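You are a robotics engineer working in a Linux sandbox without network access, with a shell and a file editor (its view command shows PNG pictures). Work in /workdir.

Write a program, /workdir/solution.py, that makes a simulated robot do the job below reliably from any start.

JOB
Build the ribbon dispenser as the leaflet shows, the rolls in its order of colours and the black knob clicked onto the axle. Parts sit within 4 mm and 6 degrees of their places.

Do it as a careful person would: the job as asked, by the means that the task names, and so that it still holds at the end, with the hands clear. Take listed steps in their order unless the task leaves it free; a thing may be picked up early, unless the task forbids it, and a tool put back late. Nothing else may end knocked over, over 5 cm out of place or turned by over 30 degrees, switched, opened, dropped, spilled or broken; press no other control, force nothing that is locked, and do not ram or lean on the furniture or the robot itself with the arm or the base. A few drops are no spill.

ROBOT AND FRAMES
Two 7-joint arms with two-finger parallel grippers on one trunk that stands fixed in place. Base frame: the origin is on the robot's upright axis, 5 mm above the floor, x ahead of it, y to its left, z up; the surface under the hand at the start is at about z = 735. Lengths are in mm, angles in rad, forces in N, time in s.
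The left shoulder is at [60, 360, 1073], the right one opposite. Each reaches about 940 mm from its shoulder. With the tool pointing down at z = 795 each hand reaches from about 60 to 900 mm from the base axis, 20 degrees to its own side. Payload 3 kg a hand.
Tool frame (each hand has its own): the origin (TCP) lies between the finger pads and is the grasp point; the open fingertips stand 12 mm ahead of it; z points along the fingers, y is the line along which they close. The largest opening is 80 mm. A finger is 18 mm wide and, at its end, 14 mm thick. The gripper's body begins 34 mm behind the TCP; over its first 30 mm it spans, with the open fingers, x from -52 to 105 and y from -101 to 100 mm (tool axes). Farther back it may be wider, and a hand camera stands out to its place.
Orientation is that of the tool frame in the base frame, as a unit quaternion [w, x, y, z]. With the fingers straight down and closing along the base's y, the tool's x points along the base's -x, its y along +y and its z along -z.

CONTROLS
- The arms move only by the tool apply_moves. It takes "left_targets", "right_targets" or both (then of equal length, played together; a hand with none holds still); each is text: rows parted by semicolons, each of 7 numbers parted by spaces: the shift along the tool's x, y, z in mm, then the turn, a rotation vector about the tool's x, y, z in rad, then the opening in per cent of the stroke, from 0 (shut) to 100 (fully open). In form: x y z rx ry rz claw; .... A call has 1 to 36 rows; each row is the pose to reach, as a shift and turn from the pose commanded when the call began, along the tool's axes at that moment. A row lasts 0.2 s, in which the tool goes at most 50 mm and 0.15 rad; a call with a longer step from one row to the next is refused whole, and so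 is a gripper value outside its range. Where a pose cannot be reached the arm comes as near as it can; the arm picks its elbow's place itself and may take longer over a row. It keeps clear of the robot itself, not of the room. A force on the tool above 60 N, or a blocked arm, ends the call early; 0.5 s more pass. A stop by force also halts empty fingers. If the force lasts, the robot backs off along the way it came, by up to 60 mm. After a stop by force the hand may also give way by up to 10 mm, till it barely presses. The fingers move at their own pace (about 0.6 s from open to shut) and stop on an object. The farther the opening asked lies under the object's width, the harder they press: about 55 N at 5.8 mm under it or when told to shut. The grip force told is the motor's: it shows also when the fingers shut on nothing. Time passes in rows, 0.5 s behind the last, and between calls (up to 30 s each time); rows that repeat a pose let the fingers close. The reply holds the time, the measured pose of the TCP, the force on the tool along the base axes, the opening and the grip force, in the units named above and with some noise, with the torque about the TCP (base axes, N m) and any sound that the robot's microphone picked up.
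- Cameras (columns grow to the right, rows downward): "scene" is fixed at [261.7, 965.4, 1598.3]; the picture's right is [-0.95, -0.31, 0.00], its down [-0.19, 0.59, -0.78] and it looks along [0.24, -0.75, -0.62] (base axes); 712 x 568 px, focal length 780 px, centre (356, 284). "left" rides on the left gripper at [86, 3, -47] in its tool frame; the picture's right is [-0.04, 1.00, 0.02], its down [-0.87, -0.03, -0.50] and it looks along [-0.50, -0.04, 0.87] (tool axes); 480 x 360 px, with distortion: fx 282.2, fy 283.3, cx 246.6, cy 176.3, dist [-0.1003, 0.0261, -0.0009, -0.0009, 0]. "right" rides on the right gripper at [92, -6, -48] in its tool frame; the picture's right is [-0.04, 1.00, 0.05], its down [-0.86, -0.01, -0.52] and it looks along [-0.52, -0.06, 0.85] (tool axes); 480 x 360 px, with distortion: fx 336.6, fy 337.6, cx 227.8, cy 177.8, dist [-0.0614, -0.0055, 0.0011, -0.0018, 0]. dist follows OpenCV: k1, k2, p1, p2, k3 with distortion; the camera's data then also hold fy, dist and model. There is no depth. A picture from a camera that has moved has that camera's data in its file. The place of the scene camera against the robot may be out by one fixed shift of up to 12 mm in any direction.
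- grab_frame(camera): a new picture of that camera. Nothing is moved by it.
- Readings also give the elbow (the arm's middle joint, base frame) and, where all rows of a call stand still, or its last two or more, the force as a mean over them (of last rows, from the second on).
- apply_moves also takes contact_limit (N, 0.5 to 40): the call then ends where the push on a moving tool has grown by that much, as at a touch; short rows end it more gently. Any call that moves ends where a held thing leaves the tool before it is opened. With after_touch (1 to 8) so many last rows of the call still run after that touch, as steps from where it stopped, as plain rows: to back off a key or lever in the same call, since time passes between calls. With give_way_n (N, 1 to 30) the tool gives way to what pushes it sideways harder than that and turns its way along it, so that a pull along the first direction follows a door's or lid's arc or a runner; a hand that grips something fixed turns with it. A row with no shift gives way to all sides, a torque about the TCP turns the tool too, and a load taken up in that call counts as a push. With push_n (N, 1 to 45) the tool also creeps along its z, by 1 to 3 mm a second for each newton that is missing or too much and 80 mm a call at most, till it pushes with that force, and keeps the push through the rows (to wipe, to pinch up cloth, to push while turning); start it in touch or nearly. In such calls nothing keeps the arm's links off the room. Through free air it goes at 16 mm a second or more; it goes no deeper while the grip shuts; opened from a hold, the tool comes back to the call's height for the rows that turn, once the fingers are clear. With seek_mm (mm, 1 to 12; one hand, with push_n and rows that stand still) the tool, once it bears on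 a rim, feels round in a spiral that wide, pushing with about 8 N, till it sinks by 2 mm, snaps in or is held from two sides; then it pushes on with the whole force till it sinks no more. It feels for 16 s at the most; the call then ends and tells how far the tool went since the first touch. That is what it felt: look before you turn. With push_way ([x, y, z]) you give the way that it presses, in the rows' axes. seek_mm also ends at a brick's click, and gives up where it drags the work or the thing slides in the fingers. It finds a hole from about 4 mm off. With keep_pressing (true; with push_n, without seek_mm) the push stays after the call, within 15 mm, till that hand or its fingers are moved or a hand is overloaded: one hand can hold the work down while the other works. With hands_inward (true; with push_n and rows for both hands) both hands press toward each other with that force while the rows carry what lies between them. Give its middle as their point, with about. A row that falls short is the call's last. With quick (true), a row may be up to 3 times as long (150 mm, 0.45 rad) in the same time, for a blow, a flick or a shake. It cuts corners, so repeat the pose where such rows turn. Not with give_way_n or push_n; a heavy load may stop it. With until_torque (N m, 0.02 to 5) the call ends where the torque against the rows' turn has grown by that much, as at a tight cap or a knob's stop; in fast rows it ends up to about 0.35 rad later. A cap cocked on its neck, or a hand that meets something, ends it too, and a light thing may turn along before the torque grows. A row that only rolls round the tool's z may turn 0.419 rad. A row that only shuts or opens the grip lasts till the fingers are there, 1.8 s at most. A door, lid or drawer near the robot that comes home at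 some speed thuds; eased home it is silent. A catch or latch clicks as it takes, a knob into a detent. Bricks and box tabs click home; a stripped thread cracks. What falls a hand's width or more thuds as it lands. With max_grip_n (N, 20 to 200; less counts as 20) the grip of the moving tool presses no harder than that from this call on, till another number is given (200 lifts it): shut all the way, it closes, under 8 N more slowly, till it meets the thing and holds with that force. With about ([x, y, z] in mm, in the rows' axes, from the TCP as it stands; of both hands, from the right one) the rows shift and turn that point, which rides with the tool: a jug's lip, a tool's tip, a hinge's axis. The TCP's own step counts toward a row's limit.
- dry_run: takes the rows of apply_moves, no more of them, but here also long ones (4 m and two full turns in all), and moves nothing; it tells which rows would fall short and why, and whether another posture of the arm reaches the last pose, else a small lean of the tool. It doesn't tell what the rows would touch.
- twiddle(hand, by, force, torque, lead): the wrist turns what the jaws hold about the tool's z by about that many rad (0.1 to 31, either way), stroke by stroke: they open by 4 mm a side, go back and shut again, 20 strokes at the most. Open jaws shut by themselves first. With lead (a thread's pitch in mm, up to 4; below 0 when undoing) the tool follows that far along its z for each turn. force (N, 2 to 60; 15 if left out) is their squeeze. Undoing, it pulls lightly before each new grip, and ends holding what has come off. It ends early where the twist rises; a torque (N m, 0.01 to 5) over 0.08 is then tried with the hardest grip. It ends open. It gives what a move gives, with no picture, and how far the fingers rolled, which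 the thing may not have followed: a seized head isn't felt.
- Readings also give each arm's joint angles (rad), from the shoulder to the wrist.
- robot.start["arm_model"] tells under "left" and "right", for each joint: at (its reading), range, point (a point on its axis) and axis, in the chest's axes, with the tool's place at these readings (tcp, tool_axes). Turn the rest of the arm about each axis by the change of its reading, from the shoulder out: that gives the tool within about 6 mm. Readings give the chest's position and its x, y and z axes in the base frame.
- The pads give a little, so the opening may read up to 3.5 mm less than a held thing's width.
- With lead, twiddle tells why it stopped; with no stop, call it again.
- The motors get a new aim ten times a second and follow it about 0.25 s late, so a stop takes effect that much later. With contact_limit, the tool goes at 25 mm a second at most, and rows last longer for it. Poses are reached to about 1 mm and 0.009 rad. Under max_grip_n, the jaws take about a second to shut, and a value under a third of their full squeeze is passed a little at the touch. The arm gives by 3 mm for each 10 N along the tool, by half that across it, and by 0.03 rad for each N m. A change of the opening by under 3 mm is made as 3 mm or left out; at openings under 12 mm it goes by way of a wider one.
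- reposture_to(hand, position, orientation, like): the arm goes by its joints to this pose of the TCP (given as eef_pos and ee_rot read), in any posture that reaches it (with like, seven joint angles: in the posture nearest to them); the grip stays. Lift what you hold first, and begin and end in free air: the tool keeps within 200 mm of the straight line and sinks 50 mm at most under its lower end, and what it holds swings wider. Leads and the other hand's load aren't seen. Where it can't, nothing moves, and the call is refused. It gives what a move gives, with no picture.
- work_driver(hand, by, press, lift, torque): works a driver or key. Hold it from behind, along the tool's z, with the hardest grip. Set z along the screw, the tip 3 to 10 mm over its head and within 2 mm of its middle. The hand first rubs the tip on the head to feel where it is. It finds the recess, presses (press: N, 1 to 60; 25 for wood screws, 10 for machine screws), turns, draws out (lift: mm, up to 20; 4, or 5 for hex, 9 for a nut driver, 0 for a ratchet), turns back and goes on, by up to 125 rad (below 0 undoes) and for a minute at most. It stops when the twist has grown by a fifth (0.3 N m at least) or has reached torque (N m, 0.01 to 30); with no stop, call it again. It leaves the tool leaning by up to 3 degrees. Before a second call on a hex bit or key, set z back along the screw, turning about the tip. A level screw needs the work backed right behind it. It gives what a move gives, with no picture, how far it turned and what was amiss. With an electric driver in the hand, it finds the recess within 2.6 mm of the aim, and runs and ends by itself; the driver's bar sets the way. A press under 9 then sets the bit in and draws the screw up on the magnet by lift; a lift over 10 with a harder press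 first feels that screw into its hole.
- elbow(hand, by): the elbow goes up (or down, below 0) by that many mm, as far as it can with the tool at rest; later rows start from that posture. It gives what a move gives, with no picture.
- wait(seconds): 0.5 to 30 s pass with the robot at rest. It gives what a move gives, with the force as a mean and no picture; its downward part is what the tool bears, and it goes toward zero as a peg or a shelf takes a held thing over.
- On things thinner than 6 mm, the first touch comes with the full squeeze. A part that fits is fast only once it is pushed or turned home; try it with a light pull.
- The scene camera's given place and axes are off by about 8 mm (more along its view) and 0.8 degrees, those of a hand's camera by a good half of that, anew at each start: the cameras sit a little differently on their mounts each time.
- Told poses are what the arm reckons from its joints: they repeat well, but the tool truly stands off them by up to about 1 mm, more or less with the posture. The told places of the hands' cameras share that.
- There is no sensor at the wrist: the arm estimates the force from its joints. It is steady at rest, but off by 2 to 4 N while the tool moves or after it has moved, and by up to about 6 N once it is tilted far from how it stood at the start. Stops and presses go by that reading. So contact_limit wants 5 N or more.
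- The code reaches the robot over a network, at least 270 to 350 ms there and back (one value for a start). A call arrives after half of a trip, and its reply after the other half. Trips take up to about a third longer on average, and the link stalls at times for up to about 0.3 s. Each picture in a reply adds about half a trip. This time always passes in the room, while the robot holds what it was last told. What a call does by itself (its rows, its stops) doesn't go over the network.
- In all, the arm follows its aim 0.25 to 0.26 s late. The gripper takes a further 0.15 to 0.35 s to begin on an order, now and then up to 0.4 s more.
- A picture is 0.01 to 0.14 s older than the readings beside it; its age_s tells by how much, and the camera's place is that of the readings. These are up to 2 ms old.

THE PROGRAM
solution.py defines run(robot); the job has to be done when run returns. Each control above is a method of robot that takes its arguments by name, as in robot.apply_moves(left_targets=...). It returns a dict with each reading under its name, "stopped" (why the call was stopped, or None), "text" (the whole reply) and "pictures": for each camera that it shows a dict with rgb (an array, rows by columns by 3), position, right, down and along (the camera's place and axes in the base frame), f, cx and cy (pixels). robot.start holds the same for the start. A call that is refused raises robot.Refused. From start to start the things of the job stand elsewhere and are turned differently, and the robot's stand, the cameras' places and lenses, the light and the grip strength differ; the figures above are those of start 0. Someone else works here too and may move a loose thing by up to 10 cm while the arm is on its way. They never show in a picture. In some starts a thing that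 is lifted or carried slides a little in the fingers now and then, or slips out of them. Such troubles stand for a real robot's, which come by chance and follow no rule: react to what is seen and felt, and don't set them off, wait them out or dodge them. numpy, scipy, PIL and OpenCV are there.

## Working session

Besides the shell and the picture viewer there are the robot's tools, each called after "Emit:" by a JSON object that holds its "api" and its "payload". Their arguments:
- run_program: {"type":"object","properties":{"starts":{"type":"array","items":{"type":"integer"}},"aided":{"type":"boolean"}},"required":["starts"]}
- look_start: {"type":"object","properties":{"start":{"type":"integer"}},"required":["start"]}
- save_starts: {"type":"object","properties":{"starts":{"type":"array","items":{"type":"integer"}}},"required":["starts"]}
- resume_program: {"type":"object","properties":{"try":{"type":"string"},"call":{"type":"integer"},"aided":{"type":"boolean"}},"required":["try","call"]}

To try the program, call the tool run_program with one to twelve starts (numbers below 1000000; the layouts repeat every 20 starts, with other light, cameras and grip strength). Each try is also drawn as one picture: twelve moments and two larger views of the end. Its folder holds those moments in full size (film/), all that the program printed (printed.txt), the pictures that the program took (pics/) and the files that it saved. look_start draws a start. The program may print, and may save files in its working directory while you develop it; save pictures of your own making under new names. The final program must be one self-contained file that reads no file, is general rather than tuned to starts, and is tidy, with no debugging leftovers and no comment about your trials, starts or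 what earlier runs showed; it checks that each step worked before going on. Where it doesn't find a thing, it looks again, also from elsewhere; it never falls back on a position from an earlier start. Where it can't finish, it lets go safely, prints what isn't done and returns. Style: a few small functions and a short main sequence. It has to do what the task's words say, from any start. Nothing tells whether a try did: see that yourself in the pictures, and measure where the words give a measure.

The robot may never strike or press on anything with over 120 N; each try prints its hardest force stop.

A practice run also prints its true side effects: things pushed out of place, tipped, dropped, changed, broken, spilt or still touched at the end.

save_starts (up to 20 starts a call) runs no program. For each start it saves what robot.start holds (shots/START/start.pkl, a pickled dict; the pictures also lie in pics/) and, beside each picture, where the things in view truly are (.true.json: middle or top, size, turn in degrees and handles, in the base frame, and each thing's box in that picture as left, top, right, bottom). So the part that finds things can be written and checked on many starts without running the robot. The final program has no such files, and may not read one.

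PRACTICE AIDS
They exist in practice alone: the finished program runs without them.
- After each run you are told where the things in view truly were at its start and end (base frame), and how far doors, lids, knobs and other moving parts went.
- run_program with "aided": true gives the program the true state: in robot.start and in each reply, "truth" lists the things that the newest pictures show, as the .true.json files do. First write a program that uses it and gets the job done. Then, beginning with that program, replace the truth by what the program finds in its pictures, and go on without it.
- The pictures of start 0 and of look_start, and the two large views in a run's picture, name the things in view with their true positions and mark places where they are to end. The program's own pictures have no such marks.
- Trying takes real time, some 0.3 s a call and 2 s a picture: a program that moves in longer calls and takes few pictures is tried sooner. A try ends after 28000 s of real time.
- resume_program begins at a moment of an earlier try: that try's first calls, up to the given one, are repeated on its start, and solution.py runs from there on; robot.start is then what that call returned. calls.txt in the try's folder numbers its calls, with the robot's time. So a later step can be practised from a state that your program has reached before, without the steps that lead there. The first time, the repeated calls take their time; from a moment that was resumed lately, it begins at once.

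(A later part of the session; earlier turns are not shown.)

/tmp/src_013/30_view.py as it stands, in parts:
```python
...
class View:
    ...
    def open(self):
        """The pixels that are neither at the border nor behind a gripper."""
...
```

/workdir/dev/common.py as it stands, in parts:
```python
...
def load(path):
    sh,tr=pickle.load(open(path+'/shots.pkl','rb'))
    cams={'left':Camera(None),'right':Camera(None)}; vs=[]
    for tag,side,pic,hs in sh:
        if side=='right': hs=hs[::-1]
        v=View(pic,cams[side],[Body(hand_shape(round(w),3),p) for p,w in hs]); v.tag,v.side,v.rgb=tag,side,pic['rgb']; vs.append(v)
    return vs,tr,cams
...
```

```bash
cd /workdir; cat src/55_bench.py src/60_survey.py src/65_track.py
```

```text
# ---------------------------------------------------------------- moving about over the table

MIDDLE = np.array([680.0, 0.0, 735.0])
HEADROOM = 112.0


class Relief:
    """The height of the things on the table, on a grid of 1 mm."""

    corner, size = np.array([150, -900]), np.array([1200, 1800])

    def __init__(self, bodies, floor):
        self.heights = np.full(self.size, floor, np.float32)
        for body in bodies:
            for planes, corners in zip(body.shape.planes, np.split(body.corners, body.shape.breaks)):
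                self.add(planes @ inv(body.pose), corners[:, :2] - self.corner)

    def add(self, planes, corners):
        (x0, y0), (x1, y1) = np.clip([corners.min(0), corners.max(0) + 1], 0, self.size).astype(int)
        cells = np.moveaxis(np.mgrid[x0:x1, y0:y1], 0, 2) + self.corner
        slope = planes[:, 2] + 1e-9
        crossing = -(cells @ planes[:, :2].T + planes[:, 3]) / slope
        top, bottom = crossing[..., slope > 0].min(2), crossing[..., slope < 0].max(2)
        self.heights[x0:x1, y0:y1] = np.maximum(self.heights[x0:x1, y0:y1], top * (top > bottom))

    def grown(self, margin):
        new = copy.copy(self)
        new.heights = (cv2.dilate if margin > 0 else cv2.erode)(self.heights, np.ones([2 * abs(margin) + 1] * 2))
        return new

    def roomy(self):
        return self.grown(3)

    def wide(self):
        return self.grown(10)

    def lean(self):
        return self.grown(-3)

    def gaps(self, poses, points):
        """How high points are above the relief, for each of many poses."""
        x, y, z = (np.float32(poses[:, k, :3]) @ points.T + np.float32(poses[:, k, 3:]) for k in range(3))
        cells = [np.clip(v + (0.5 - c), 0, n - 1).astype(np.int32) for v, c, n in zip((x, y), self.corner, self.size)]
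        return z - self.heights[tuple(cells)]

    def misfit(self, poses, shape, slack):
        """By how much more than the slack a shape would float above the relief or, below 0, be sunk in it."""
        points = np.vstack([shape.samples(50)[:, :3], shape.samples(9)[:, :3] / 4])
        sunk = np.minimum(self.lean.gaps(poses, points).min(1) + slack, 0)
        return sunk + np.maximum(self.roomy.gaps(poses, points).min(1) - slack - 40, 0)

    def clears(self, poses, points, least=0.0):
        clear = np.ones(len(poses), bool)
        for some in np.split(points, range(80, len(points), 400)):
            clear[clear] = self.gaps(poses[clear], some).min(1) >= least
        return clear


class Bench:
    """The two arms and what is known of the things before them."""

    def __init__(self, robot):
        self.robot = robot
        self.arms = self.left, self.right = Arm(robot, "left"), Arm(robot, "right")
        self.things, self.table = [], MIDDLE[2]

    def other(self, arm):
        return self.right if arm is self.left else self.left

    def load(self, arm):
        return next((thing for thing in self.things if thing.holder is arm), None)

    def besides(self, *bodies):
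        return [thing for thing in self.things if thing not in bodies and thing.holder not in filter(None, bodies)]

    def relief(self, part):
        return Relief(self.besides(part), self.table)

    def airspace(self, arm):
        """What an arm has to stay above on its way: the level of all parts, the leaflet, the other hand."""
        tall = [thing for thing in self.besides(self.load(arm)) if thing.corners[:, 2].max() > self.table + HEADROOM]
        return Relief(tall + [self.other(arm).hand()], self.table + HEADROOM).grown(22)

    def bulk(self, arm):
        """Points on an arm's hand and on what it holds."""
        part = self.load(arm)
        points = hand_shape(STROKE).edges[::8, :3]
        return np.float32(np.vstack([points, carry(part.offset, part.points[::3])]) if part else points)

    def above(self, pose, height=130):
        return shift(z=max(0, self.table + height - pose[2, 3])) @ pose

    def travel(self, arm, target, *onward):
        """Take an arm up, across and down to a pose, provided that it can also go on from there."""
        for way in itertools.islice(self.routes(arm, target), 3):
            if arm.reaches(*way, *onward):
                return arm.go(*way)
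        arm.missed += [target, *onward]
        raise Trouble(f"the {arm.side} arm found no way")

    def routes(self, arm, target):
        """The lowest clear way to a pose, then ways that swing nearer to the robot."""
        airspace, bulk = self.airspace(arm), self.bulk(arm)
        for back in (0, 120, 240):
            for height in (130, 160, 200, 260, 340):
                up, over = self.above(arm.aim, height), self.above(target, height)
                way = [up, *[shift(-back * ramp(pose[0, 3], 350, 750)) @ pose for pose in (up, over) if back], over]
                if airspace.clears(np.array(arm.way(way, 0.5)[len(arm.way([up], 0.5)):]), bulk).all():
                    yield way + [target]
                    break

    def park(self, *arms):
        for arm in arms:
            if gap(arm.aim, arm.home)[0] > 5:
                arm.move(*next(self.routes(arm, arm.home), [self.above(arm.aim, 300)]))
                if arm.pose[2, 3] > self.table + HEADROOM + 70:
                    arm.relax()

    def picture(self, arm):
        picture = self.robot.grab_frame(camera=arm.side)["pictures"][arm.side]
        return View(picture, arm.camera, [arm.hand(3), self.other(arm).hand(3)])

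    def look(self, arm, point, directions, distance=170, past=()):
        """Take a picture of a point, as nearly as can be along one of the directions and past the given bodies."""
        turns = [aimed(yaw, lean) for yaw in range(0, 360, 15) for lean in (-40, -28, -15, 0, 15, 30)]
        aims = [inv(shift(*carry(arm.camera.mount, np.array([0, -0.1, 1]) * (distance + more))))
                for more in (0, 40, 90, 150, 250)]
        poses = (shift(*point) @ np.array(turns)[:, None] @ np.array(aims)).reshape(-1, 4, 4)
        sights = point - (poses @ arm.camera.mount)[:, :3, 3]
        cost = (arm.strain(poses) + np.linalg.norm(sights, axis=1) / 60
                + 3 * np.arccos(0.999 * (unit(sights) @ unit(np.array(directions)).T).max(1))
                + 10 * sum(body.hides(point, point - sights) for body in past)
                + 20 * ramp(arm.sign * (poses[:, 1] - self.other(arm).pose[1]) @ [0, 0, -180, 1], 280, 200))
        cost[~self.airspace(arm).clears(poses, self.bulk(arm), 5)] = np.inf
        for choice in np.argsort(cost)[:min(6, np.isfinite(cost).sum())]:
            with contextlib.suppress(Trouble):
                self.travel(arm, poses[choice])
                return self.picture(arm)
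        raise Trouble(f"the {arm.side} arm found no place to look from")

    def look_around(self, arm, point, yaws, distance, past=()):
        """Pictures of a point from several sides; the yaws count from the arm's bearing to it."""
        self.park(self.other(arm))
        bearing = heading(point - arm.shoulder)
        return [self.look(arm, point, [aimed(bearing + yaw, -27)[:3, 2]], distance, past) for yaw in yaws]

    def nearest(self, point):
        return min(self.arms, key=lambda arm: np.linalg.norm(point - arm.shoulder) + 1000 * bool(self.load(arm)))


# ---------------------------------------------------------------- finding things

OVERVIEWS = ((450, 380, 1100, 5), (640, 380, 1060, 10), (640, 110, 1060, 10), (560, 60, 1060, -25), (450, 110, 1100, 5))
ELBOW_ROOM = 290
PRINTED_ROLLS = np.linspace([(26.5, 208.5, 0), (26.5, 77.5, 0)], [(70.8, 198.7, 0), (71, 66.5, 0)], 6)


def sweep(bench, aside=0):
    """Pictures of the whole table from high above."""
    views = []
    bench.park(*bench.arms)
    for arm in bench.arms:
        for x, y, z, lean in () if bench.load(arm) else OVERVIEWS:
            arm.go(shift(x - aside / 2, y * arm.sign, z) @ aimed(arm.sign * aside * (y - 200) / 600, lean))
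            views.append(bench.picture(arm))
        arm.go(arm.home)
    return views


def find(bench, body, views, radius, rests=(SAME,), heights=(0, 6, 6, 12)):
    """Search the views for a body within a radius of where it was thought to be; true if the match is sound."""
    count, random = int(np.clip(0.7 * radius ** 2 * len(rests), 3000, 150000)), np.random.default_rng(0)
    ground, before = Relief(bench.besides(body), bench.table + min(heights)), body.pose
    seeds = np.array(rests)[random.integers(len(rests), size=count)]
    seeds[:, :3, :3] = Rotation.from_rotvec(random.uniform(0, 2 * np.pi, (count, 1)) * Z).as_matrix() @ seeds[:, :3, :3]
    seeds[:, :2, 3] = before[:2, 3] + random.uniform(-radius, radius, (count, 2))
    seeds[:, 2, 3] = bench.table + random.choice(heights, count) - (seeds[:, 2, :3] @ body.shape.corners.T).min(1)
    seeds[:, 2, 3] -= ground.misfit(seeds, body.shape, 11)
    for view in views:
        view.explain(bench.besides(body))
    locate(body, seeds, views, body.leeway, bench.things, ground)
    sound = body.support > 0.58 and body.support * body.score > 0.14
    log("find", body, sound, radius, views)
    if not sound:
        body.pose = before
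    elif body not in bench.things:
        bench.things.append(body)
    return sound


def find_fixture(bench, body, views, heights=(0,)):
    """Find one of the large things, looking again from elsewhere if need be."""
    for aside in (0, 60, 120):
        if find(bench, body, sweep(bench, aside) if aside else views, 300 + aside, heights=heights):
            return body
    raise Trouble(f"the {body.name} was not found")


def measure_base(bench, views):
    """Find the base and the leaflet; the base tells the table's height, the kit's size and the cameras' errors."""
    scale = 0.96
    rough = find_fixture(bench, Fixture("base", base_shape().scaled(scale), MIDDLE), views, range(-15, 25))
    bench.table, centre = rough.pose[2, 3], rough.pose[:3, 3]
    bench.leaflet = find_fixture(bench, Fixture("leaflet", leaflet_shape(), MIDDLE + 300 * X), views[3::5], (-12, -6, 0, 6))
    close = [view for arm in bench.arms for view in bench.look_around(arm, centre, (-90, -40, 0, 40, 90), 170)]
    bench.scale = scale * calibrate(rough, [view for view in views if view.shows(centre)] + close)
    bench.base = bench.things[0] = Base(bench.scale)
    bench.base.pose, bench.table = rough.pose, rough.pose[2, 3]


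def survey(bench):
    """Find the things on the table; returns the parts in the order in which the leaflet adds them."""
    views = sweep(bench)
    measure_base(bench, views)
    scale = bench.scale
    bench.boards = [find_fixture(bench, Fixture("board", shape.scaled(scale), MIDDLE + 300 * side * Y), views)
                    for shape, side in ((roll_board_shape(), 1), (parts_board_shape(), -1))]
    for arm in bench.arms:
        arm.outermost = max(arm.outermost, *[arm.sign * board.pose[1, 3] + ELBOW_ROOM for board in bench.boards])
    rolls = [Roll(scale, colour, pocket) for pocket, colour in enumerate(read_leaflet(bench, views))]
    cheeks, rest = [Cheek(scale, end) for end in BOTH], [Axle(scale), Knob(scale), Rail(scale)]
    for board, parts in zip(bench.boards, (rolls, rest[::-1] + cheeks)):
        find_on_board(bench, board, parts, views)
    return cheeks + rolls + rest


def find_on_board(bench, board, parts, views):
    centre = board.pose[:3, 3]
    views = [view for view in views if view.shows(centre)][:2]
    for yaws in ((-60, 0, 60), (-110, -30, 30, 110)):
        missing = [part for part in parts if part not in bench.things]
        close = bench.look_around(bench.nearest(centre), centre, yaws, 290) if missing else []
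        for part in missing:
            part.holder, part.offset = board, SAME
            if find(bench, part, close + views, 230, part.rests[:1]):
                part.settle()


def read_leaflet(bench, views):
    """The colours of the rolls from left to right, once two close pictures agree on them."""
    fit({bench.leaflet: LOOSE}, views)
    orders = []
    for arm, slant in itertools.chain(zip(bench.arms, (0, 0)), zip(bench.arms, (0.4, -0.4))):
        sheet = bench.leaflet.pose @ SHEET
        bench.park(bench.other(arm))
        view = bench.look(arm, carry(sheet, (50, 160, 0)), [slant * sheet[:3, 0] - sheet[:3, 2]], 270)
        orders.append(printed_order(view, sheet))
        if orders.count(orders[-1]) > 1:
            return orders[-1]
    raise Trouble("the leaflet's order of colours could not be read")


def printed_order(view, sheet):
    readings = []
    for du, dv in itertools.product(range(-3, 4), (-2, 0, 2)):
        pixels = np.float32(view.project(carry(sheet @ shift(du, dv), PRINTED_ROLLS)))
        hue = cv2.cvtColor(cv2.remap(view.image, pixels, None, cv2.INTER_LINEAR), cv2.COLOR_RGB2HSV)[..., 0]
        misfit = np.transpose([np.minimum(hue_match(hue, name), 60).sum(1) for name in HUES])
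        pockets, colours = linear_sum_assignment(misfit)
        readings.append((misfit[pockets, colours].sum(), list(colours)))
    return min(readings)[1]


# ---------------------------------------------------------------- keeping track of parts

# By how much a body may have moved: lying, along the room's axes; held, along the tool's.
NUDGED, PUSHED = (3, 3, 0.3, 0.003, 0.003, 0.03), (10, 10, 0.3, 0.003, 0.003, 0.1)
FIRM, SLID = (0.15, 0.15, 0.15, 0.003, 0.003, 0.003), (6, 0.5, 10, 0.02, 0.25, 0.02)


def follow(bench, body, views):
    """Fit a body near its supposed pose, or farther off if that is clearly better; false if it does not show."""
    before = body.pose
    pivot, near, far = (body.holder.pose, FIRM, SLID) if body.held else (shift(*before[:3, 3]), NUDGED, PUSHED)
    axes, origin = np.split((inv(before) @ pivot)[:3], [3], axis=1)
    about_pivot = np.block([[axes, np.cross(origin, axes, axis=0)], [0 * axes, axes]])
    moves = np.array([twist(six) for six in np.random.default_rng(0).normal(0, far, (1000, 6))])
    locate(body, pivot @ moves @ inv(pivot) @ before, views, about_pivot * far, bench.things)
    trials = [(0.38, before), (body.support - 0.1 if body.support > 0.6 else 0, body.pose)]
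    body.pose = before
    fit({body: about_pivot * near}, views, bench.things)
    log("   follow", body, trials[1][0], between(before, trials[1][1]))
    borne_out, body.pose = max(*trials, (body.support, body.pose), key=lambda trial: trial[0])
    return borne_out > trials[0][0]


def at_seat(bench, part, short):
    """The pose of a part that is so many mm short of its seat."""
    return bench.base.pose @ shift(*(-short * part.way_in)) @ part.seat


def shortfall(bench, part):
    return -between(at_seat(bench, part, 0), part.pose)[:3] @ part.way_in


def entered(bench, part):
    short = shortfall(bench, part)
    return part is not bench.base and abs(short) < part.lead and gap(at_seat(bench, part, short), part.pose)[0] < 10


def in_place(bench, part):
    return part.holder is bench.base and np.allclose(part.offset, part.seat)


def inspect(bench, part):
    """Look how a part sits in the dispenser; false if it is not in there."""
    shorts = np.unique(np.maximum(shortfall(bench, part) + np.arange(-16, 17, 4), 0))
    point, trials = carry(at_seat(bench, part, np.median(shorts)), part.landmark), []
    views = bench.look_around(bench.nearest(point), point, (-40, 40), 170, bench.besides(part))
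    part.pass_to(bench.base)
    follow(bench, bench.base, views)
    for short in shorts:
        part.pose = at_seat(bench, part, short)
        fit({part: LOOSE / 4}, views, bench.things, (4, 3, 2, 2))
        trials.append((part.support - (short - shorts[0]) / 200, part.pose))
    part.support, part.pose = max(trials, key=lambda trial: trial[0])
    off = between(part.seat, part.offset) * [1, 1, 1, not part.round, 1, 1]
    log("check", part, bench.base.support, off, np.array([t[0] for t in trials]), views)
    if part.support > 0.45 and np.linalg.norm(off[:3]) < 3.5 and np.degrees(np.linalg.norm(off[3:])) < 5.5:
        part.offset = part.seat
    return part.support > 0.45


def seek(bench, part):
    """Find a part anew: where it was thought to be first, then farther and farther off."""
    def pictures(yaws, distance):
        spot = np.r_[carry(part.pose, part.landmark)[:2], bench.table + 25]
        return bench.look_around(bench.nearest(spot), spot, yaws, distance)

    part.pass_to(None)
    for radius in (0, 150, 300, 600):
        if radius:
            views = sweep(bench, radius / 8) if radius > 200 else pictures((-75, 0, 75), 290)
        if not radius or find(bench, part, views, radius, part.rests):
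            if find(bench, part, pictures((-50, 50), 180), 25, part.rests):
                return part.settle()
    raise Trouble(f"the {part.name} was not found")


def take_stock(bench):
    """Look over the whole table, and find anew whatever is no longer where it was."""
    views = sweep(bench)
    for thing in bench.besides(bench.base):
        if not thing.held and support(thing, views, bench.things) < 0.45:
            with contextlib.suppress(Trouble):
                seek(bench, thing) if isinstance(thing, Part) else find_fixture(bench, thing, views)
```

```bash
cd /workdir; cat src/70_plan.py src/80_hand.py src/90_steps.py
```

```text
# ---------------------------------------------------------------- choosing grasps and places

REGRASP = 12.0


def effort(arm, relief, tools, width):
    """What it costs an arm to open or close its hand at each of these poses; infinite where it cannot."""
    lean, tilt = np.degrees(np.arccos(-0.9999 * tools[..., 2, 2])), np.abs(tools[..., 2, 1])
    cost = np.where((lean < 68) & (tilt < 0.55), (lean / 35) ** 2 + 25 * tilt, np.inf)
    cost[cost > cost.min(-1, keepdims=True) + 3] = np.inf
    cost[cost < np.inf] += arm.strain(tools[cost < np.inf])
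    for ground, penalty in ((relief, np.inf), (relief.roomy, 2)):
        cost[cost < np.inf] += np.where(ground.clears(tools[cost < np.inf], hand_points(width), 0.6), 0, penalty)
    return cost


def holds(bench, relief, part, poses, grips):
    """For each arm, grasp and pose of a part: the least effort, and the twin of the pose that gives it."""
    alike = poses[..., None, :, :] @ np.array(part.twins)
    costs = np.array([[effort(arm, relief, alike @ grasp, width) + cost for grasp, width, cost in grips]
                      for arm in bench.arms])
    return costs.min(-1), np.array(part.twins)[costs.argmin(-1)]


def on_table(bench, points):
    """Whether points lie between the things known to stand on the table."""
    standing = np.vstack([body.corners[:, :2] for body in (bench.base, bench.leaflet, *bench.boards)])
    lines = ConvexHull(standing).equations
    return (points[..., :2] @ lines[:, :2].T + lines[:, 2]).max(-1) < -25


def free_places(bench, part, relief, turns, step):
    """Poses in which a part would lie on level ground with room around it."""
    grid = np.mgrid[420:850:step, -450:451:step, 0:1].reshape(3, -1).T
    grid, places = grid[on_table(bench, grid)], []
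    for pose in turns:
        poses = np.array([shift(*point) for point in grid]) @ pose
        flat = np.float32(carry(pose, part.points[::3]) * [1, 1, 0] @ pose[:3, :3])
        low, high = -relief.gaps(poses, flat).max(1), -relief.wide.gaps(poses, flat).min(1)
        poses[:, 2, 3] = high - carry(pose, part.shape.corners)[:, 2].min()
        places += list(poses[high - low < 0.5])
    return np.reshape(places, (-1, 4, 4))


def stopovers(bench, part, relief):
    """Places to put a part down for a new grasp; first as it will lie there, then tilted either way."""
    turns = [turn(Z, yaw) @ rest for yaw in range(0, 360, 30) for rest in part.rests[:2]
             if yaw == 0 or not (part.round and abs(rest[2, 0]) > 0.9)]
    lying = free_places(bench, part, relief, turns, 50)
    lying = lying[np.argsort(np.hypot(lying[:, 0, 3] - 550, lying[:, 1, 3] / 2), kind="stable")[:30 * len(turns)]]
    stops = np.array([lying @ turn(Y, tilt) for tilt in dict.fromkeys((0, -part.tipping, part.tipping))])
    lowest = (stops[..., 2, :3] @ part.shape.corners.T).min(-1)
    stops[..., 2, 3] += lowest[0] - lowest
    return stops


Move = collections.namedtuple("Move", "arm start end width offset lies")


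def plan(bench, part, path, arms):
    """The next move toward having a part in one of the arms, held so that it can follow a path.

    The move ends at the end of the path, or else at a stopover, and then tells how the part lies there.
    """
    relief, held = bench.relief(part), part.held
    grips = part.grasps + [(inv(part.offset), part.width, 0)] if held else part.grasps
    costs, twins = holds(bench, relief, part, np.array([part.pose, *path]), grips)
    if held:
        costs[..., 0] = np.inf
        costs[bench.arms.index(part.holder), -1, 0] = 0
    onward = finish = costs[..., 1:].max(2) + [[0 if arm in arms else np.inf] for arm in bench.arms]
    if np.isinf(costs[..., 0] + finish).all():
        stops = stopovers(bench, part, relief)
        there, turned = holds(bench, relief, part, stops, grips)
        for _ in range(3):
            via = there + REGRASP + (there[:, :, 0] + onward[..., None]).min((0, 1))
            via[:, :, 1:] += 1
            onward = np.minimum(finish, via.min((2, 3), initial=np.inf))
    choice = cheapest(costs[..., 0] + onward, part)
    arm, (grasp, width, _) = bench.arms[choice[0]], grips[choice[1]]
    start = part.pose @ twins[choice][0] @ grasp
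    if finish[choice] < np.inf:
        grasp = twins[choice][-1] @ grasp
        return Move(arm, start, path[-1] @ grasp, width, inv(grasp), None)
    stop = cheapest(via[choice], part)
    grasp = turned[choice][stop] @ grasp
    return Move(arm, start, stops[stop] @ grasp, width, inv(grasp), stops[0, stop[1]])


def cheapest(costs, part):
    if np.isinf(costs).all():
        raise Trouble(f"no way was found to take the {part.name}")
    return np.unravel_index(np.argmin(costs), costs.shape)


def building_site(bench):
    """Where the base faces the robot, within reach of both hands and with room at its ends."""
    base, relief = bench.base, bench.relief(bench.base)
    sites = free_places(bench, base, relief, [turn(Z, yaw) for yaw in range(-130, -49, 5)], 10)
    lanes = np.float32([(x, y, 20) for x in range(-170, 350, 6) for y in range(-45, 46, 9)])
    cost = np.abs(heading(sites[:, :3, 0]) + 90) / 15 + 6 * ~relief.clears(sites, lanes)
    for arm in bench.arms:
        far_end = sites[:, :3, 3] + 60 * arm.sign * sites[:, :3, 0]
        cost += (np.maximum(np.linalg.norm((far_end - arm.shoulder)[:, :2], axis=1) - 700, 0) / 50) ** 2
    cost += np.abs(sites[:, 0, 3] - 610) / 70 + ~relief.grown(35).clears(sites, base.points, -1)
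    return sites[np.argmin(cost)] if len(sites) else base.pose


# ---------------------------------------------------------------- handling parts

TOUCH = 11


def hover(bench, arm, *path):
    bench.travel(arm, bench.above(shift(z=55) @ path[0]), *path)


def way_out(bench, part):
    """The shift that draws a part out of the dispenser, if it is in there."""
    return at_seat(bench, part, part.lead) @ inv(at_seat(bench, part, shortfall(bench, part))) if entered(bench, part) else SAME


def pick(bench, part, move):
    """Look at a part once more from above, then take it and lift it."""
    arm, expected = move.arm, part.pose
    arm.opening = STROKE
    hover(bench, arm, move.start)
    views = [bench.picture(arm)]
    if part.holder:
        follow(bench, part.holder, views)
    there = follow(bench, part, views)
    tool, arm.opening = part.pose @ inv(expected) @ move.start, move.width + PLAY
    log("pick", part, gap(move.start, tool))
    if not there or max(gap(move.start, tool)) > 5:
        raise Trouble(f"the {part.name} is not where it was seen")
    arm.go(shift(z=50) @ tool)
    arm.go(tool, contact_limit=TOUCH)
    off_centre, out = twist(between(tool, arm.pose) * [1, 0, 1, 0, 1, 0]), way_out(bench, part) @ tool
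    arm.grip(0)
    if abs(arm.width - move.width) > 4:
        raise Trouble(f"the fingers did not close on the {part.name}")
    part.holder, part.offset, part.width = arm, inv(off_centre) @ move.offset, round(arm.width)
    arm.go(out, shift(z=30) @ out, stride=0.2)


def release(arm, part):
    part.pass_to(None)
    arm.grip(arm.width + PLAY)
    arm.move(shift(z=40) @ arm.aim, stride=0.3)
    arm.opening = STROKE


def side_views(bench, arm, part):
    """The other hand's pictures of the far end of a held part."""
    other, views = bench.other(arm), []
    end = max(part.corners, key=lambda c: np.linalg.norm(c - arm.pose[:3, 3]) - 0.3 * np.linalg.norm(c - other.shoulder))
    for directions in part.watched:
        with contextlib.suppress(Trouble):
            views.append(bench.look(other, 0.7 * end + 0.3 * part.pose[:3, 3], directions @ part.pose[:3, :3].T,
                                    past=[arm.hand(), *bench.besides(part)]))
    return views


def grip_holds(bench, arm, part, views):
    """Measure how a part sits in the fingers now; true if it has not slid far."""
    if abs(arm.width - part.width) > 2.5:
        raise Trouble(f"the {part.name} has slipped in the fingers")
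    before = part.pose
    follow(bench, part, views)
    log("grip", part, between(before, part.pose), len(views), arm.width)
    if len(views) == 1 and max(gap(before, part.pose)) > 1.5:
        part.pose = before
        follow(bench, part, views + side_views(bench, arm, part))
        log("grip2", part, between(before, part.pose))
    return max(gap(before, part.pose)) < 4


def fetch(bench, part, path, arms):
    """Bring a part above the start of a path, held by one of the arms so that it can follow it; returns that arm."""
    for _ in range(10):
        move = plan(bench, part, path, arms)
        log("plan", part.name, move)
        arm = move.arm
        bench.park(bench.other(arm))
        if part.held:
            part.offset = move.offset
        else:
            pick(bench, part, move)
        hover(bench, arm, path[0] @ inv(move.offset) if move.lies is None else move.end, move.end)
        if grip_holds(bench, arm, part, [bench.picture(arm)]):
            if move.lies is None:
                return arm
            lay_down(bench, arm, part, move)
    raise Trouble(f"the {part.name} could not be turned into the right grasp")


def lay_down(bench, arm, part, move):
    arm.move(shift(z=-1) @ move.end, contact_limit=TOUCH)
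    release(arm, part)
    part.pose = move.lies
    seek(bench, part)
    if isinstance(part, Knob) and part.pose[:3, 0] @ move.lies[:3, 0] < -0.5:
        part.pose = part.pose @ HALF_TURN


def set_aside(bench, arm, part):
    """Put a part down on a free spot by touch, just as it hangs in the fingers."""
    relief = bench.relief(part)
    tools = free_places(bench, part, relief.grown(15), [frame(part.pose[:3, :3])], 25) @ inv(part.offset)
    costs = effort(arm, relief, tools[:, None], part.width)[:, 0] + np.linalg.norm(tools[:, :3, 3] - MIDDLE, axis=1) / 100
    tool = tools[cheapest(costs, part)]
    bench.park(bench.other(arm))
    hover(bench, arm, tool)
    arm.move(shift(z=-10) @ tool, contact_limit=TOUCH)
    release(arm, part)


def withdraw(bench, arm):
    """Lift a hand out from among the things; it keeps only what it is known to hold."""
    if bench.load(arm) and arm.width < 2.5:
        bench.load(arm).pass_to(None)
    if bench.load(arm):
        arm.move(way_out(bench, bench.load(arm)) @ arm.aim, stride=0.2)
    else:
        arm.grip(arm.width + 8)
    arm.move(bench.above(arm.aim), stride=0.3)
    if not bench.load(arm):
        arm.opening = STROKE


# ---------------------------------------------------------------- the leaflet's steps

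AXLE_SHORT = 15.0
TRIES = 6


def line_up(bench, part, arms, short=0):
    """Fetch a part and hold it just before its way in, measured against the base; returns the arm."""
    path = [at_seat(bench, part, off) for off in np.linspace(part.lead, short, 2 + int(part.lead / 20))]
    arm, before = fetch(bench, part, path, arms), bench.base.pose
    arm.go(at_seat(bench, part, part.lead + 3) @ inv(part.offset), contact_limit=TOUCH)
    views = [bench.picture(arm)] + side_views(bench, arm, part)
    there = follow(bench, bench.base, views)
    log("sight", bench.base, between(before, bench.base.pose))
    if not there or max(gap(before, bench.base.pose)) > 6:
        raise Trouble("the base is not where it was seen")
    if not grip_holds(bench, arm, part, views):
        raise Trouble(f"the {part.name} has slid in the fingers")
    return arm


def steer(bench, arm, part, steps):
    """Take a held part gently through poses given against its seat, making up for the sag at its leading end."""
    tip = carry(part.offset, part.way_in * (part.shape.corners @ part.way_in).max())
    sag = (carry(arm.aim, tip) - carry(arm.pose, tip)) @ bench.base.pose[:3, :3] * (part.way_in == 0)
    seat = at_seat(bench, part, 0) @ shift(*sag)
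    arm.move(*[seat @ step @ inv(part.offset) for step in steps], stride=0.07, contact_limit=TOUCH)


def feed(bench, arm, part, steps):
    """Steer a part through the steps; where it bears on a rim, try again a little to each side."""
    for angle in range(-60, 360, 60):
        aside = shift(*carry(turn(part.way_in, 2 * angle), 1.8 * Y * (angle >= 0) * (1 if angle < 180 else -1)))
        steer(bench, arm, part, [aside @ steps[0]])
        log("   at", between(at_seat(bench, part, 0), part.pose))
        steer(bench, arm, part, [aside @ step for step in steps])
        before = bench.base.pose
        follow(bench, bench.base, [bench.picture(each) for each in bench.arms if gap(each.aim, each.home)[0] > 5])
        log("in", between(at_seat(bench, part, 0), part.pose), bench.base, between(before, bench.base.pose))
        if shortfall(bench, part) + steps[-1][:3, 3] @ part.way_in < 3.5:
            return
        arm.move(at_seat(bench, part, -steps[0][:3, 3] @ part.way_in) @ inv(at_seat(bench, part, shortfall(bench, part))) @ arm.aim, stride=0.1)
    raise Trouble(f"the {part.name} did not go in")


def confirm(bench, part):
    if not inspect(bench, part) or not in_place(bench, part):
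        raise Trouble(f"the {part.name} does not sit in its place")


def set_out(bench, base):
    site = building_site(bench)
    arm = fetch(bench, base, [site], bench.arms)
    arm.move(shift(z=-2) @ site @ inv(base.offset), contact_limit=TOUCH)
    release(arm, base)
    seek(bench, base)


def put_in(bench, part):
    """Lower a cheek into its slot, a roll into its pocket or the rail onto the pins."""
    arm = line_up(bench, part, bench.arms)
    feed(bench, arm, part, part.entry)
    release(arm, part)
    confirm(bench, part)


def thread(bench, axle):
    """Push the axle through the cheeks and rolls while the left camera watches the base."""
    if not entered(bench, axle) or shortfall(bench, axle) > AXLE_SHORT + 4:
        arm, base = line_up(bench, axle, [bench.right], AXLE_SHORT), bench.base
        bench.look(bench.left, carry(base.pose, (-70, 0, 20)), [base.pose[:3, 0] - Z])
        for start, end in ((axle.lead, axle.lead - 25), (32, AXLE_SHORT)):
            feed(bench, arm, axle, [shift(start), shift(end)])
        release(arm, axle)
    with backing(bench, axle):
        follow(bench, bench.base, [bench.picture(arm) for arm in bench.arms])
    confirm(bench, axle)


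@contextlib.contextmanager
def backing(bench, axle):
    """Push the axle's head home with the tip of the shut right fingers, and stay behind it meanwhile."""
    arm, head = bench.right, shift(axle.shape.corners[:, 0].max())
    stances = np.array([head @ aimed(180, lean) @ shift(9, 0, -10) for lean in (-35, -30, -25, -20)])
    path = np.array([at_seat(bench, axle, short) for short in (shortfall(bench, axle) + 10, -1)])
    costs = effort(arm, bench.relief(axle), (path @ stances[:, None])[:, :, None], 0).max((1, 2))
    start, end = path @ stances[cheapest(costs + np.arange(len(stances)), axle)]
    arm.opening = 0
    hover(bench, arm, start, end)
    arm.go(start, contact_limit=TOUCH)
    arm.move(end, stride=0.07, contact_limit=TOUCH)
    log("backed", costs)
    axle.pose = at_seat(bench, axle, 0)
    yield
    arm.go(start, shift(z=50) @ start, stride=0.3)
    arm.opening = STROKE


def click_on(bench, knob):
    """Press the knob onto the axle's tip while the right hand holds against the axle's head."""
    arm = line_up(bench, knob, [bench.left], 2)
    with backing(bench, next(thing for thing in bench.things if isinstance(thing, Axle))):
        checkpoint(bench)
        steer(bench, arm, knob, [shift(-knob.lead)])
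        steer(bench, arm, knob, [shift(-knob.lead), shift(1)])
        for force in (10, 15, 20, 25, 30, 35, 40, 45):
            log("press", between(at_seat(bench, knob, 0), knob.pose), between(bench.right.aim, bench.right.pose))
            [bench.picture(each) for each in bench.arms]
            if "click" in arm.reply["text"]:
                break
            arm.send([arm.aim] * 8, push_n=force, push_way=(bench.base.pose[:3, 0] @ arm.aim[:3, :3]).tolist())
            bench.right.read(arm.reply)
        release(arm, knob)
    confirm(bench, knob)


def recover(bench, part, thorough):
    """After a step has failed: get the hands clear and find out anew how things lie."""
    for arm in bench.arms:
        withdraw(bench, arm)
    if part.held and (thorough or abs(part.holder.width - part.width) > 2.5):
        set_aside(bench, part.holder, part)
    if thorough:
        take_stock(bench)
    for thing in dict.fromkeys((bench.base, part)):
        if not thing.held and not (entered(bench, thing) and inspect(bench, thing)):
            seek(bench, thing)


def persist(step, bench, part):
    for arm in bench.arms:
        arm.missed = []
    for attempt in range(TRIES):
        try:
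            if attempt:
                recover(bench, part, thorough=attempt % 2 == 0)
            bench.park(*bench.arms)
            return step(bench, part)
        except (Trouble, bench.robot.Refused) as trouble:
            log("TROUBLE", trouble)
            reason = trouble
    raise Trouble(reason)


def run(robot):
    bench = Bench(robot)
    parts = bench.parts = survey(bench)
    checkpoint(bench)
    persist(set_out, bench, bench.base)
    for part in parts:
        if not in_place(bench, part):
            checkpoint(bench)
            persist({Axle: thread, Knob: click_on}.get(type(part), put_in), bench, part)
    bench.park(*bench.arms)
    checkpoint(bench)
```

```bash
cd /workdir; cat dev/debug.py dev/rv.py dev/ed.py dev/lg.sh dev/lr.sh dev/res.py dev/mk.sh dev/moved.py; ls runs | tail -30
```

```text
# ================= development hooks
import pickle, time, os, sys, json
np.set_printoptions(precision=2, suppress=True, linewidth=250)
DBG = dict(calls=0, truth=[], n=0, shots=[], bench=None, clock=0)
def desc(a, T):
    yaw = heading(T[:3, 1]) - 90; l = turn(Z, -yaw) @ T
    return f"{a.side[0]}({T[0,3]:.0f},{T[1,3]:.0f},{T[2,3]:.0f} y{yaw:.0f} l{np.degrees(np.arctan2(l[2,0],-l[0,0])):.0f} d{a.wrist(T)[0]:.0f} r{a.wrist(T)[2]:.0f})"
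def fmt(v):
    if isinstance(v, Move): return f"w{v.width} {desc(v.arm,v.start)}>{desc(v.arm,v.end)}" + (" via" if v.lies is not None else "")
    if isinstance(v, Body): return f"{v.name} s{v.support:.2f}" + (f" e{truth_error(v)}" if DBG["truth"] and isinstance(v, Part) else "")
    if isinstance(v, np.ndarray) and v.shape == (6,): return str(np.r_[v[:3], np.degrees(v[3:])].round(1))
    if isinstance(v, (float, np.floating)): return "%.2f" % v
    if isinstance(v, tuple): return "(" + " ".join(map(fmt, v)) + ")"
    return str(v)
def log(*a):
    if isinstance(a[-1], list) and isinstance(a[-1][0], View):
        b, views, a = a[1], a[-1], a[:-1]
        if a[0] == "find": a += (b.score, b.pose[:3, 3].round(1), b.pose[:3, 0])
        if a[0] != "find" or not a[2] or a[3] not in (230, 300): overlay(a[0] + " " + b.name, [b], [v for v in views if v.shows(b.pose[:3, 3])] or views, DBG["bench"].things)
    with open("log.txt", "a") as f: f.write(f"[{DBG['calls']} {DBG['clock']:.0f}s] " + " ".join(map(fmt, a)) + "\n")
class Spy:
    def __init__(self, robot): self.r = robot; self.start = robot.start; self.Refused = robot.Refused
    def __getattr__(self, name):
        f = getattr(self.r, name)
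        def call(**k):
            DBG["calls"] += 1
            r = f(**k)
            DBG["clock"] = r.get("clock", DBG["clock"])
            if name == "grab_frame":
                DBG["truth"] = r.get("truth", []); b = DBG["bench"]
                DBG["shots"].append((DBG["calls"], k["camera"], [(a.pose, a.width) for a in b.arms], DBG["truth"], state(b) if hasattr(b, "parts") else None))
            elif name == "dry_run":
                if "every row" not in r["text"]: log("   dry:", r["text"][:260].replace("\n", " "))
            else:
                extra = [l for l in r["text"].split("\n") if not l.startswith(("left_", "right_", "clock", "chest", "left joints", "right joints"))]
                if r["stopped"] or "reach" in r["text"] or any(w in r["text"].lower() for w in ("sound", "click", "thud", "heard", "microphone")) or "push_n" in k: log("   move:", {x: y for x, y in k.items() if "targets" not in x and x != "push_way"}, " | ".join(extra).replace("the commanded pose now lies on the row's line, as far along as the tool got", "").replace("the force on the tool changed by as much as was asked", "touch").replace("the commanded pose is now the measured one", "=measured")[:420], *[s[0] + str(np.r_[r[s + "_wrist_force"], r[s + "_ft_torque"]]) + str(np.round(r[s + "_eef_pos"])) for s in ("left", "right") if s + "_targets" in k or "push_n" in k])
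            return r
        return call
_init = Bench.__init__
def _binit(self, robot): _init(self, Spy(robot)); DBG["bench"] = self
Bench.__init__ = _binit
def truth_error(p):
    ts = [t for t in DBG["truth"] if p.name.split()[-1] in t["name"]]
    c = p.corners; own = (p.shape.corners.max(0) + p.shape.corners.min(0)) / 2
    return min((carry(p.pose, own) - t["centre"] for t in ts), key=np.linalg.norm).round(1) if ts else None
def overlay(tag, bodies, views, others):
    ims = []
    for v in views[:4]:
        im = cv2.resize(np.uint8(np.clip(v.image[..., ::-1] * 190, 0, 255)), None, fx=1.6, fy=1.6, interpolation=cv2.INTER_CUBIC)
        for b in bodies:
            P, _, m, w = sight(b, v, {*bodies, *others} - {b}, 2)
            if len(P):
                for p, e, w1 in zip(v.project(P), m, w): cv2.circle(im, tuple((((p + .5) * 1.6 - .5) * 8).astype(int)), 5, (255, 0, 0) if w1 < .3 else (0, 255, 0) if abs(e) < .8 else (0, 0, 255), -1, cv2.LINE_AA, 3)
        ims.append(im[::-1, ::-1])
    if len(ims) == 3: ims.append(ims[0] * 0)
    DBG["n"] += 1
    if ims: cv2.imwrite(f"f{DBG['calls']:03d}_{tag.replace(' ','_')}.jpg", np.vstack([np.hstack(ims[i:i + 2]) for i in range(0, len(ims), 2)]), [cv2.IMWRITE_JPEG_QUALITY, 80])
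_follow = follow
def follow(bench, body, views):
    r = _follow(bench, body, views)
    if isinstance(body, Part): overlay("follow " + body.name, [body], views, bench.things)
    return r
TRIES = 3
def state(bench):
    parts = bench.parts
    def who(h): return None if h is None else bench.boards.index(h) if h in bench.boards else getattr(h, "side", "base")
    return dict(table=bench.table, scale=parts[0].lead / type(parts[0]).lead, order=[list(HUES).index(p.name.split()[0]) for p in parts[2:8]],
              arms=[(a.aim, a.opening, a.camera.error, a.camera.grey, a.camera.mount) for a in bench.arms], posture=[a.posture for a in bench.arms],
              things=[(t.offset, who(t.holder), getattr(t, "width", 0)) for t in [bench.base, bench.leaflet, *bench.boards, *parts]])
def checkpoint(bench):
    bench.robot.wait(seconds=0.5)
    DBG.setdefault("ck", {})[DBG["calls"]] = state(bench); log("checkpoint")

def restore(bench, st):
    s = st["scale"]; bench.table = st["table"]
    for a, (aim, op, err, grey, mount) in zip(bench.arms, st["arms"]): a.aim, a.opening, a.camera.error, a.camera.grey, a.camera.mount = aim, op, err, grey, mount
    bench.base, bench.leaflet, bench.boards = Base(s), Fixture("leaflet", leaflet_shape(), X), [Fixture("board", roll_board_shape().scaled(s), X), Fixture("board", parts_board_shape().scaled(s), X)]
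    bench.scale = s
    for a, p in zip(bench.arms, st.get("posture", ())): a.posture = p
    parts = [Cheek(s, -1), Cheek(s, 1), *[Roll(s, c, i) for i, c in enumerate(st["order"])], Axle(s), Knob(s), Rail(s)]
    bench.things = [bench.base, bench.leaflet, *bench.boards, *parts]
    for t, (off, who, w) in zip(bench.things, st["things"]): t.offset, t.holder, t.width = off, bench.boards[who] if isinstance(who, int) else who and getattr(bench, who), w
    return parts

_run0 = run
def run(robot):
    try: _run0(robot)
    except Exception:
        import traceback; log("CRASH", traceback.format_exc()[-700:]); print("CRASH", traceback.format_exc()[-200:])
    pickle.dump((DBG.get("ck"), DBG["shots"]), open("ck.pkl", "wb")); log("cpu", time.process_time())
exec(open('/workdir/dev/common.py').read())
import json
class R0: start=pickle.load(open('/workdir/shots/0/start.pkl','rb'))
_d=open('/workdir/dev/debug.py').read(); exec(_d[_d.index('def restore'):_d.index('_run0 = run')]); exec(_d[_d.index('def desc'):_d.index('def log')])
def log(*a): print(*map(fmt,a))
class Run:
    def __init__(s,name,call=None):
        s.dir=f'/workdir/runs/{name}'; s.ck,s.shots=pickle.load(open(s.dir+'/ck.pkl','rb'))[:2]
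        s.files=[f for f in sorted(glob.glob(s.dir+'/pics/*.png'),key=lambda f:int(f.split('/')[-1].split('_')[0])) if '/000_' not in f]
        s.at(call or min(s.ck))
    def at(s,call):
        s.b=Bench(R0); s.parts=restore(s.b,s.ck[max([k for k in s.ck if k<=call] or [min(s.ck)])]); return s.b
    def views(s,a,b=None):
        out=[]
        for (c,side,hs,*_),f in zip(s.shots,s.files):
            if a<=c<=(b or a):
                assert side in f
                pic=json.load(open(f[:-4]+'.json')); pic['rgb']=cv2.imread(f)[...,::-1]
                v=View(pic,getattr(s.b,side).camera,[Body(hand_shape(round(w),3),p) for p,w in (hs[::-1] if side=='right' else hs)]); v.rgb,v.call,v.side,v.hs=pic['rgb'],c,side,hs; out.append(v)
        return out
def crop(v,bodies,others,half=30,sc=6,at=None):
    im=draw(v,bodies,sc,others)[::-1,::-1]; raw=draw(v,[],sc)[::-1,::-1]
    c=(v.project(bodies[0].pose[:3,3] if at is None else at)*sc).astype(int); h=half*sc
    cut=lambda m: cv2.getRectSubPix(np.ascontiguousarray(m),(2*h,2*h),(float(c[0]),float(c[1])))[::-1,::-1]
    g=lambda m: np.uint8(255*(m/255.)**0.6)
    return g(cut(im))
exec(_d[_d.index('def truth_error'):_d.index('def overlay')]); DBG=dict(truth=[])
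def moment(r,call):
    st=[s for s in r.shots if s[0]<=call][-1]; r.b=b=Bench(R0); r.parts=restore(b,st[4]); DBG['truth']=st[3]
    for a,(p,w) in zip(b.arms,st[2]): a.pose,a.width=p,w
    return b,r.parts

def sub(p,a,b,c=1):
    p=__import__('glob').glob(f'/workdir/src/{p}*')[0] if '/' not in p else p
    s=open(p).read(); assert s.count(a)>=1,(p,a); open(p,'w').write(s.replace(a,b) if c==0 else s.replace(a,b,c))
def cut(p,a,b,new):
    p=__import__('glob').glob(f'/workdir/src/{p}*')[0] if '/' not in p else p
    s=open(p).read(); i=s.index(a); j=s.index(b,i+1) if b else len(s); open(p,'w').write(s[:i]+new+s[j:])
#!/bin/bash
# lg.sh run [from-pattern] [lines] [width]
sed -n "/${2:-checkpoint}/,\$p" /workdir/runs/$1/log.txt | grep -v "   follow" | sed "s/{'contact_limit': [0-9]*} stopped in//; s/  */ /g; s/ hand)/)/; s/hand would fall short//" | awk '/dry:/{if(p)next;p=1;print;next}{p=0;print}' | head -${3:-1000} | cut -c1-${4:-240}
#!/bin/bash
# lr.sh run from to [width]
awk -v a=$2 -v b=$3 '{n=substr($1,2)+0} /^\[/&&n>=a&&n<=b' /workdir/runs/$1/log.txt | sed 's/the force on the tool changed.*/touch/; s/stopped in row//; s/hand would fall short//' | cut -c1-${4:-200}
# res.py rundir call : build a solution that restores the state at that checkpoint
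import sys,pickle,base64,os
ck=pickle.load(open(f'/workdir/runs/{sys.argv[1]}/ck.pkl','rb'))[0]; st=ck[int(sys.argv[2])]
open('/tmp/res_tail.py','w').write(f'''
import base64
_ST = pickle.loads(base64.b64decode({base64.b64encode(pickle.dumps(st))!r}))
survey = lambda bench: restore(bench, _ST)
DBG["calls"] = {sys.argv[2]}
if {int(sys.argv[2])>min(ck) or len(sys.argv)>4}: set_out = lambda *a: None
_run = run
def run(robot):
    robot.start["pictures"] = {{s: dict(right=X, down=Y, along=Z, position=X) for s in ("left", "right")}}
    _run(robot)
''')
os.system('/workdir/dev/mk.sh '+' '.join(sys.argv[3:4])+' /tmp/res_tail.py')
#!/bin/bash
cd /workdir; cat src/*.py dev/debug.py "$@" > solution.py; python3 dev/undef.py
import sys,pickle,numpy as np
# moved.py run word : when things with this word in their name moved
sh=pickle.load(open(f'/workdir/runs/{sys.argv[1]}/ck.pkl','rb'))[1]; known=[]
for c,side,hs,tr,st in sh:
    for t in tr:
        if sys.argv[2] in t['name']:
            k=[k for k in known if np.linalg.norm(k[0]-t['centre'])<float(sys.argv[3]) ]
            if not k: known.append([np.array(t['centre']),c]); print(c,t['centre'],t['yaw'],'last seen at old',known[-2][1] if len(known)>1 else '')
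            else: k[0][1]=c
008_start8
008_start9
009_start10
009_start11
009_start12
009_start13
009_start14
009_start15
009_start16
009_start17
009_start18
009_start19
010_start0
010_start11
011_start0
011_start11
012_start0
012_start11
012_start14
013_start0
013_start11
013_start14
013_start5
014_start14
015_start0
015_start11
015_start14
015_start3
015_start6
015_start7
```

```bash
cd /workdir; cat dev/common.py dev/t5.py; cat > dev/cal.py <<'EOF'
import sys,pickle,numpy as np,glob,json
np.set_printoptions(precision=2,suppress=True,linewidth=200)
for d in sys.argv[1:]:
    ck,sh=pickle.load(open(d+'/ck.pkl','rb'))[:2]
    st=ck[min(ck)]
    tr={}
    for s in sh:
        if s[0]<min(ck):
            for t in s[3]: tr[t['name']]=t
    b=[t for n,t in tr.items() if 'base' in n][0]
    rolls=[t for n,t in tr.items() if 'roll' in n and 'board' not in n]
    print(d.split('/')[-1],'scale %.4f true %.4f'%(st['scale'],b['size'][0]/220),'table %.1f true %.1f'%(st['table'],b['centre'][2]-b['size'][2]/2),b['size'],rolls[0]['size'],[np.r_[a[2][:3],np.degrees(a[2][3:])] for a in st['arms']])
EOF
python3 dev/cal.py runs/015_* runs/013_start5
```

```text
import glob,pickle,time,sys,os
os.environ['OMP_NUM_THREADS']='1'; os.environ['OPENBLAS_NUM_THREADS']='1'
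for f in sorted(glob.glob('/workdir/src/*.py')): exec(compile(open(f).read(),f,'exec'))
cv2.setNumThreads(1)
np.set_printoptions(precision=2,suppress=True,linewidth=200)
def load(path):
    sh,tr=pickle.load(open(path+'/shots.pkl','rb'))
    cams={'left':Camera(None),'right':Camera(None)}; vs=[]
    for tag,side,pic,hs in sh:
        if side=='right': hs=hs[::-1]
        v=View(pic,cams[side],[Body(hand_shape(round(w),3),p) for p,w in hs]); v.tag,v.side,v.rgb=tag,side,pic['rgb']; vs.append(v)
    return vs,tr,cams
def draw(v,bodies,sc=2,others=()):
    im=cv2.resize(np.ascontiguousarray(v.rgb[...,::-1]),None,fx=sc,fy=sc,interpolation=cv2.INTER_CUBIC)
    v.sway=getattr(v,'last_sway',v.sway)
    for b in bodies:
        P,_,m,w=sight(b,v,{*bodies,*others}-{b},2)
        if len(P):
          for p,e,w1 in zip(v.project(P),m,w): cv2.circle(im,tuple((((p+.5)*sc-.5)*8).astype(int)),5,(255,0,0) if w1<.3 else (0,255,0) if abs(e)<.8 else (0,0,255),-1,cv2.LINE_AA,3)
    v.sway=np.zeros(6)
    return np.ascontiguousarray(im[::-1,::-1])
def tile(ims,nc,path):
    ims=list(ims)
    while len(ims)%nc: ims.append(ims[0]*0)
    cv2.imwrite(path,np.vstack([np.hstack(ims[i:i+nc]) for i in range(0,len(ims),nc)]))
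def RUN(s): return f'/workdir/runs/00{8+(int(s)>9)}_start{s}'
def loadc(s):
    path=RUN(s); vs,tr,cams=load(path); sc,bp,er=pickle.load(open(path+'/cal.pkl','rb'))
    for k in cams: cams[k].error=er[k]
    return vs,tr,sc,bp
exec(open('/workdir/dev/rv.py').read())
def log(*a): pass
for s in sys.argv[1:]:
    vs,tr,sc,bp=loadc(s); z=bp[2,3]; B=Bench(R0); B.table=z
    sv=[v for v in vs if v.tag=='survey']; ps=pickle.load(open(RUN(s)+'/things.pkl','rb'))
    B.things=[Body(sh.scaled(sc),p) for sh,p in zip((base_shape(),roll_board_shape(),parts_board_shape()),ps)]; out=f'{s}: '
    B.things.append(Body(leaflet_shape(),pickle.load(open(RUN(s)+'/leaf.pkl','rb'))))
    L=[sv[i] for i in (0,1,2,4)]; R=[sv[i] for i in (5,6,7,9)]; t00=time.time()
    for b in [Rail(sc),Knob(sc),Axle(sc),Cheek(sc,-1),Cheek(sc,1)]:
        roll=isinstance(b,Roll); b.pose=B.things[2-roll].pose
        ok=find(B,b,L if roll else R,230,b.rests[:1])
        t=min((t for t in tr if b.name.split()[-1] in t['name']),key=lambda t:np.linalg.norm(b.pose[:3,3]-t['centre'])); 
        e=np.linalg.norm(b.pose[:3,3]+5.5*isinstance(b,Cheek)*Z-t['centre'])
        if e<9: tr.remove(t)
        if not roll or e>3.5 or not ok or b.score<.17: out+=f"{b.name.split()[-1]} {e:.1f} {b.support:.2f} {b.score:.2f}{'  !!!' if e>3.5 else ''}{'' if ok else ' NO'}| "
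    print(out,f'{time.time()-t00:.0f}s',flush=True)
015_start0 scale 0.9246 true 0.9273 table 734.9 true 735.0 [204.0, 89.0, 28.0] [46.0, 46.0, 19.0] [array([ 5.11, -2.87, -2.39,  0.04, -0.19, -0.06]), array([-2.65, -1.88, -2.66,  0.31,  0.35,  0.28])]
015_start11 scale 0.9604 true 0.9636 table 746.5 true 745.5 [212.0, 93.0, 29.0] [48.0, 48.0, 19.0] [array([ -2.2 ,  -2.08, -11.32,   0.08,   0.21,  -0.  ]), array([-1.13,  6.03, 10.95,  0.08,  0.18,  0.57])]
015_start14 scale 0.9953 true 1.0000 table 741.7 true 742.0 [220.0, 96.0, 30.0] [50.0, 50.0, 20.0] [array([-0.05,  1.36, -3.77, -0.19, -0.12, -0.47]), array([-1.45, -0.51, -1.16,  0.08, -0.36, -0.4 ])]
015_start3 scale 1.0222 true 1.0273 table 728.4 true 730.5 [226.0, 98.0, 31.0] [51.0, 51.0, 21.0] [array([-3.83,  3.18, -0.93,  0.39,  0.41,  0.25]), array([-6.42, -1.36, 11.57, -0.2 , -0.12,  0.33])]
015_start6 scale 0.9395 true 0.9455 table 735.0 true 737.0 [208.0, 91.0, 28.0] [47.0, 47.0, 19.0] [array([ 0.18,  0.07,  0.89,  0.33, -0.21,  0.4 ]), array([ 1.07, -3.38, -0.55,  0.08,  0.53,  0.12])]
015_start7 scale 0.9315 true 0.9364 table 741.7 true 742.0 [206.0, 90.0, 28.0] [47.0, 47.0, 19.0] [array([ 3.7 ,  1.1 ,  2.93,  0.04, -0.04, -0.1 ]), array([-0.02, -2.72, -4.1 , -0.03,  0.19, -0.32])]
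013_start5 scale 0.9508 true 0.9545 table 738.8 true 738.5 [210.0, 92.0, 29.0] [48.0, 48.0, 19.0] [array([-3.14,  2.53,  3.56, -0.32, -0.22, -0.16]), array([-4.01,  4.59, -2.8 , -0.29,  0.1 ,  0.44])]
```

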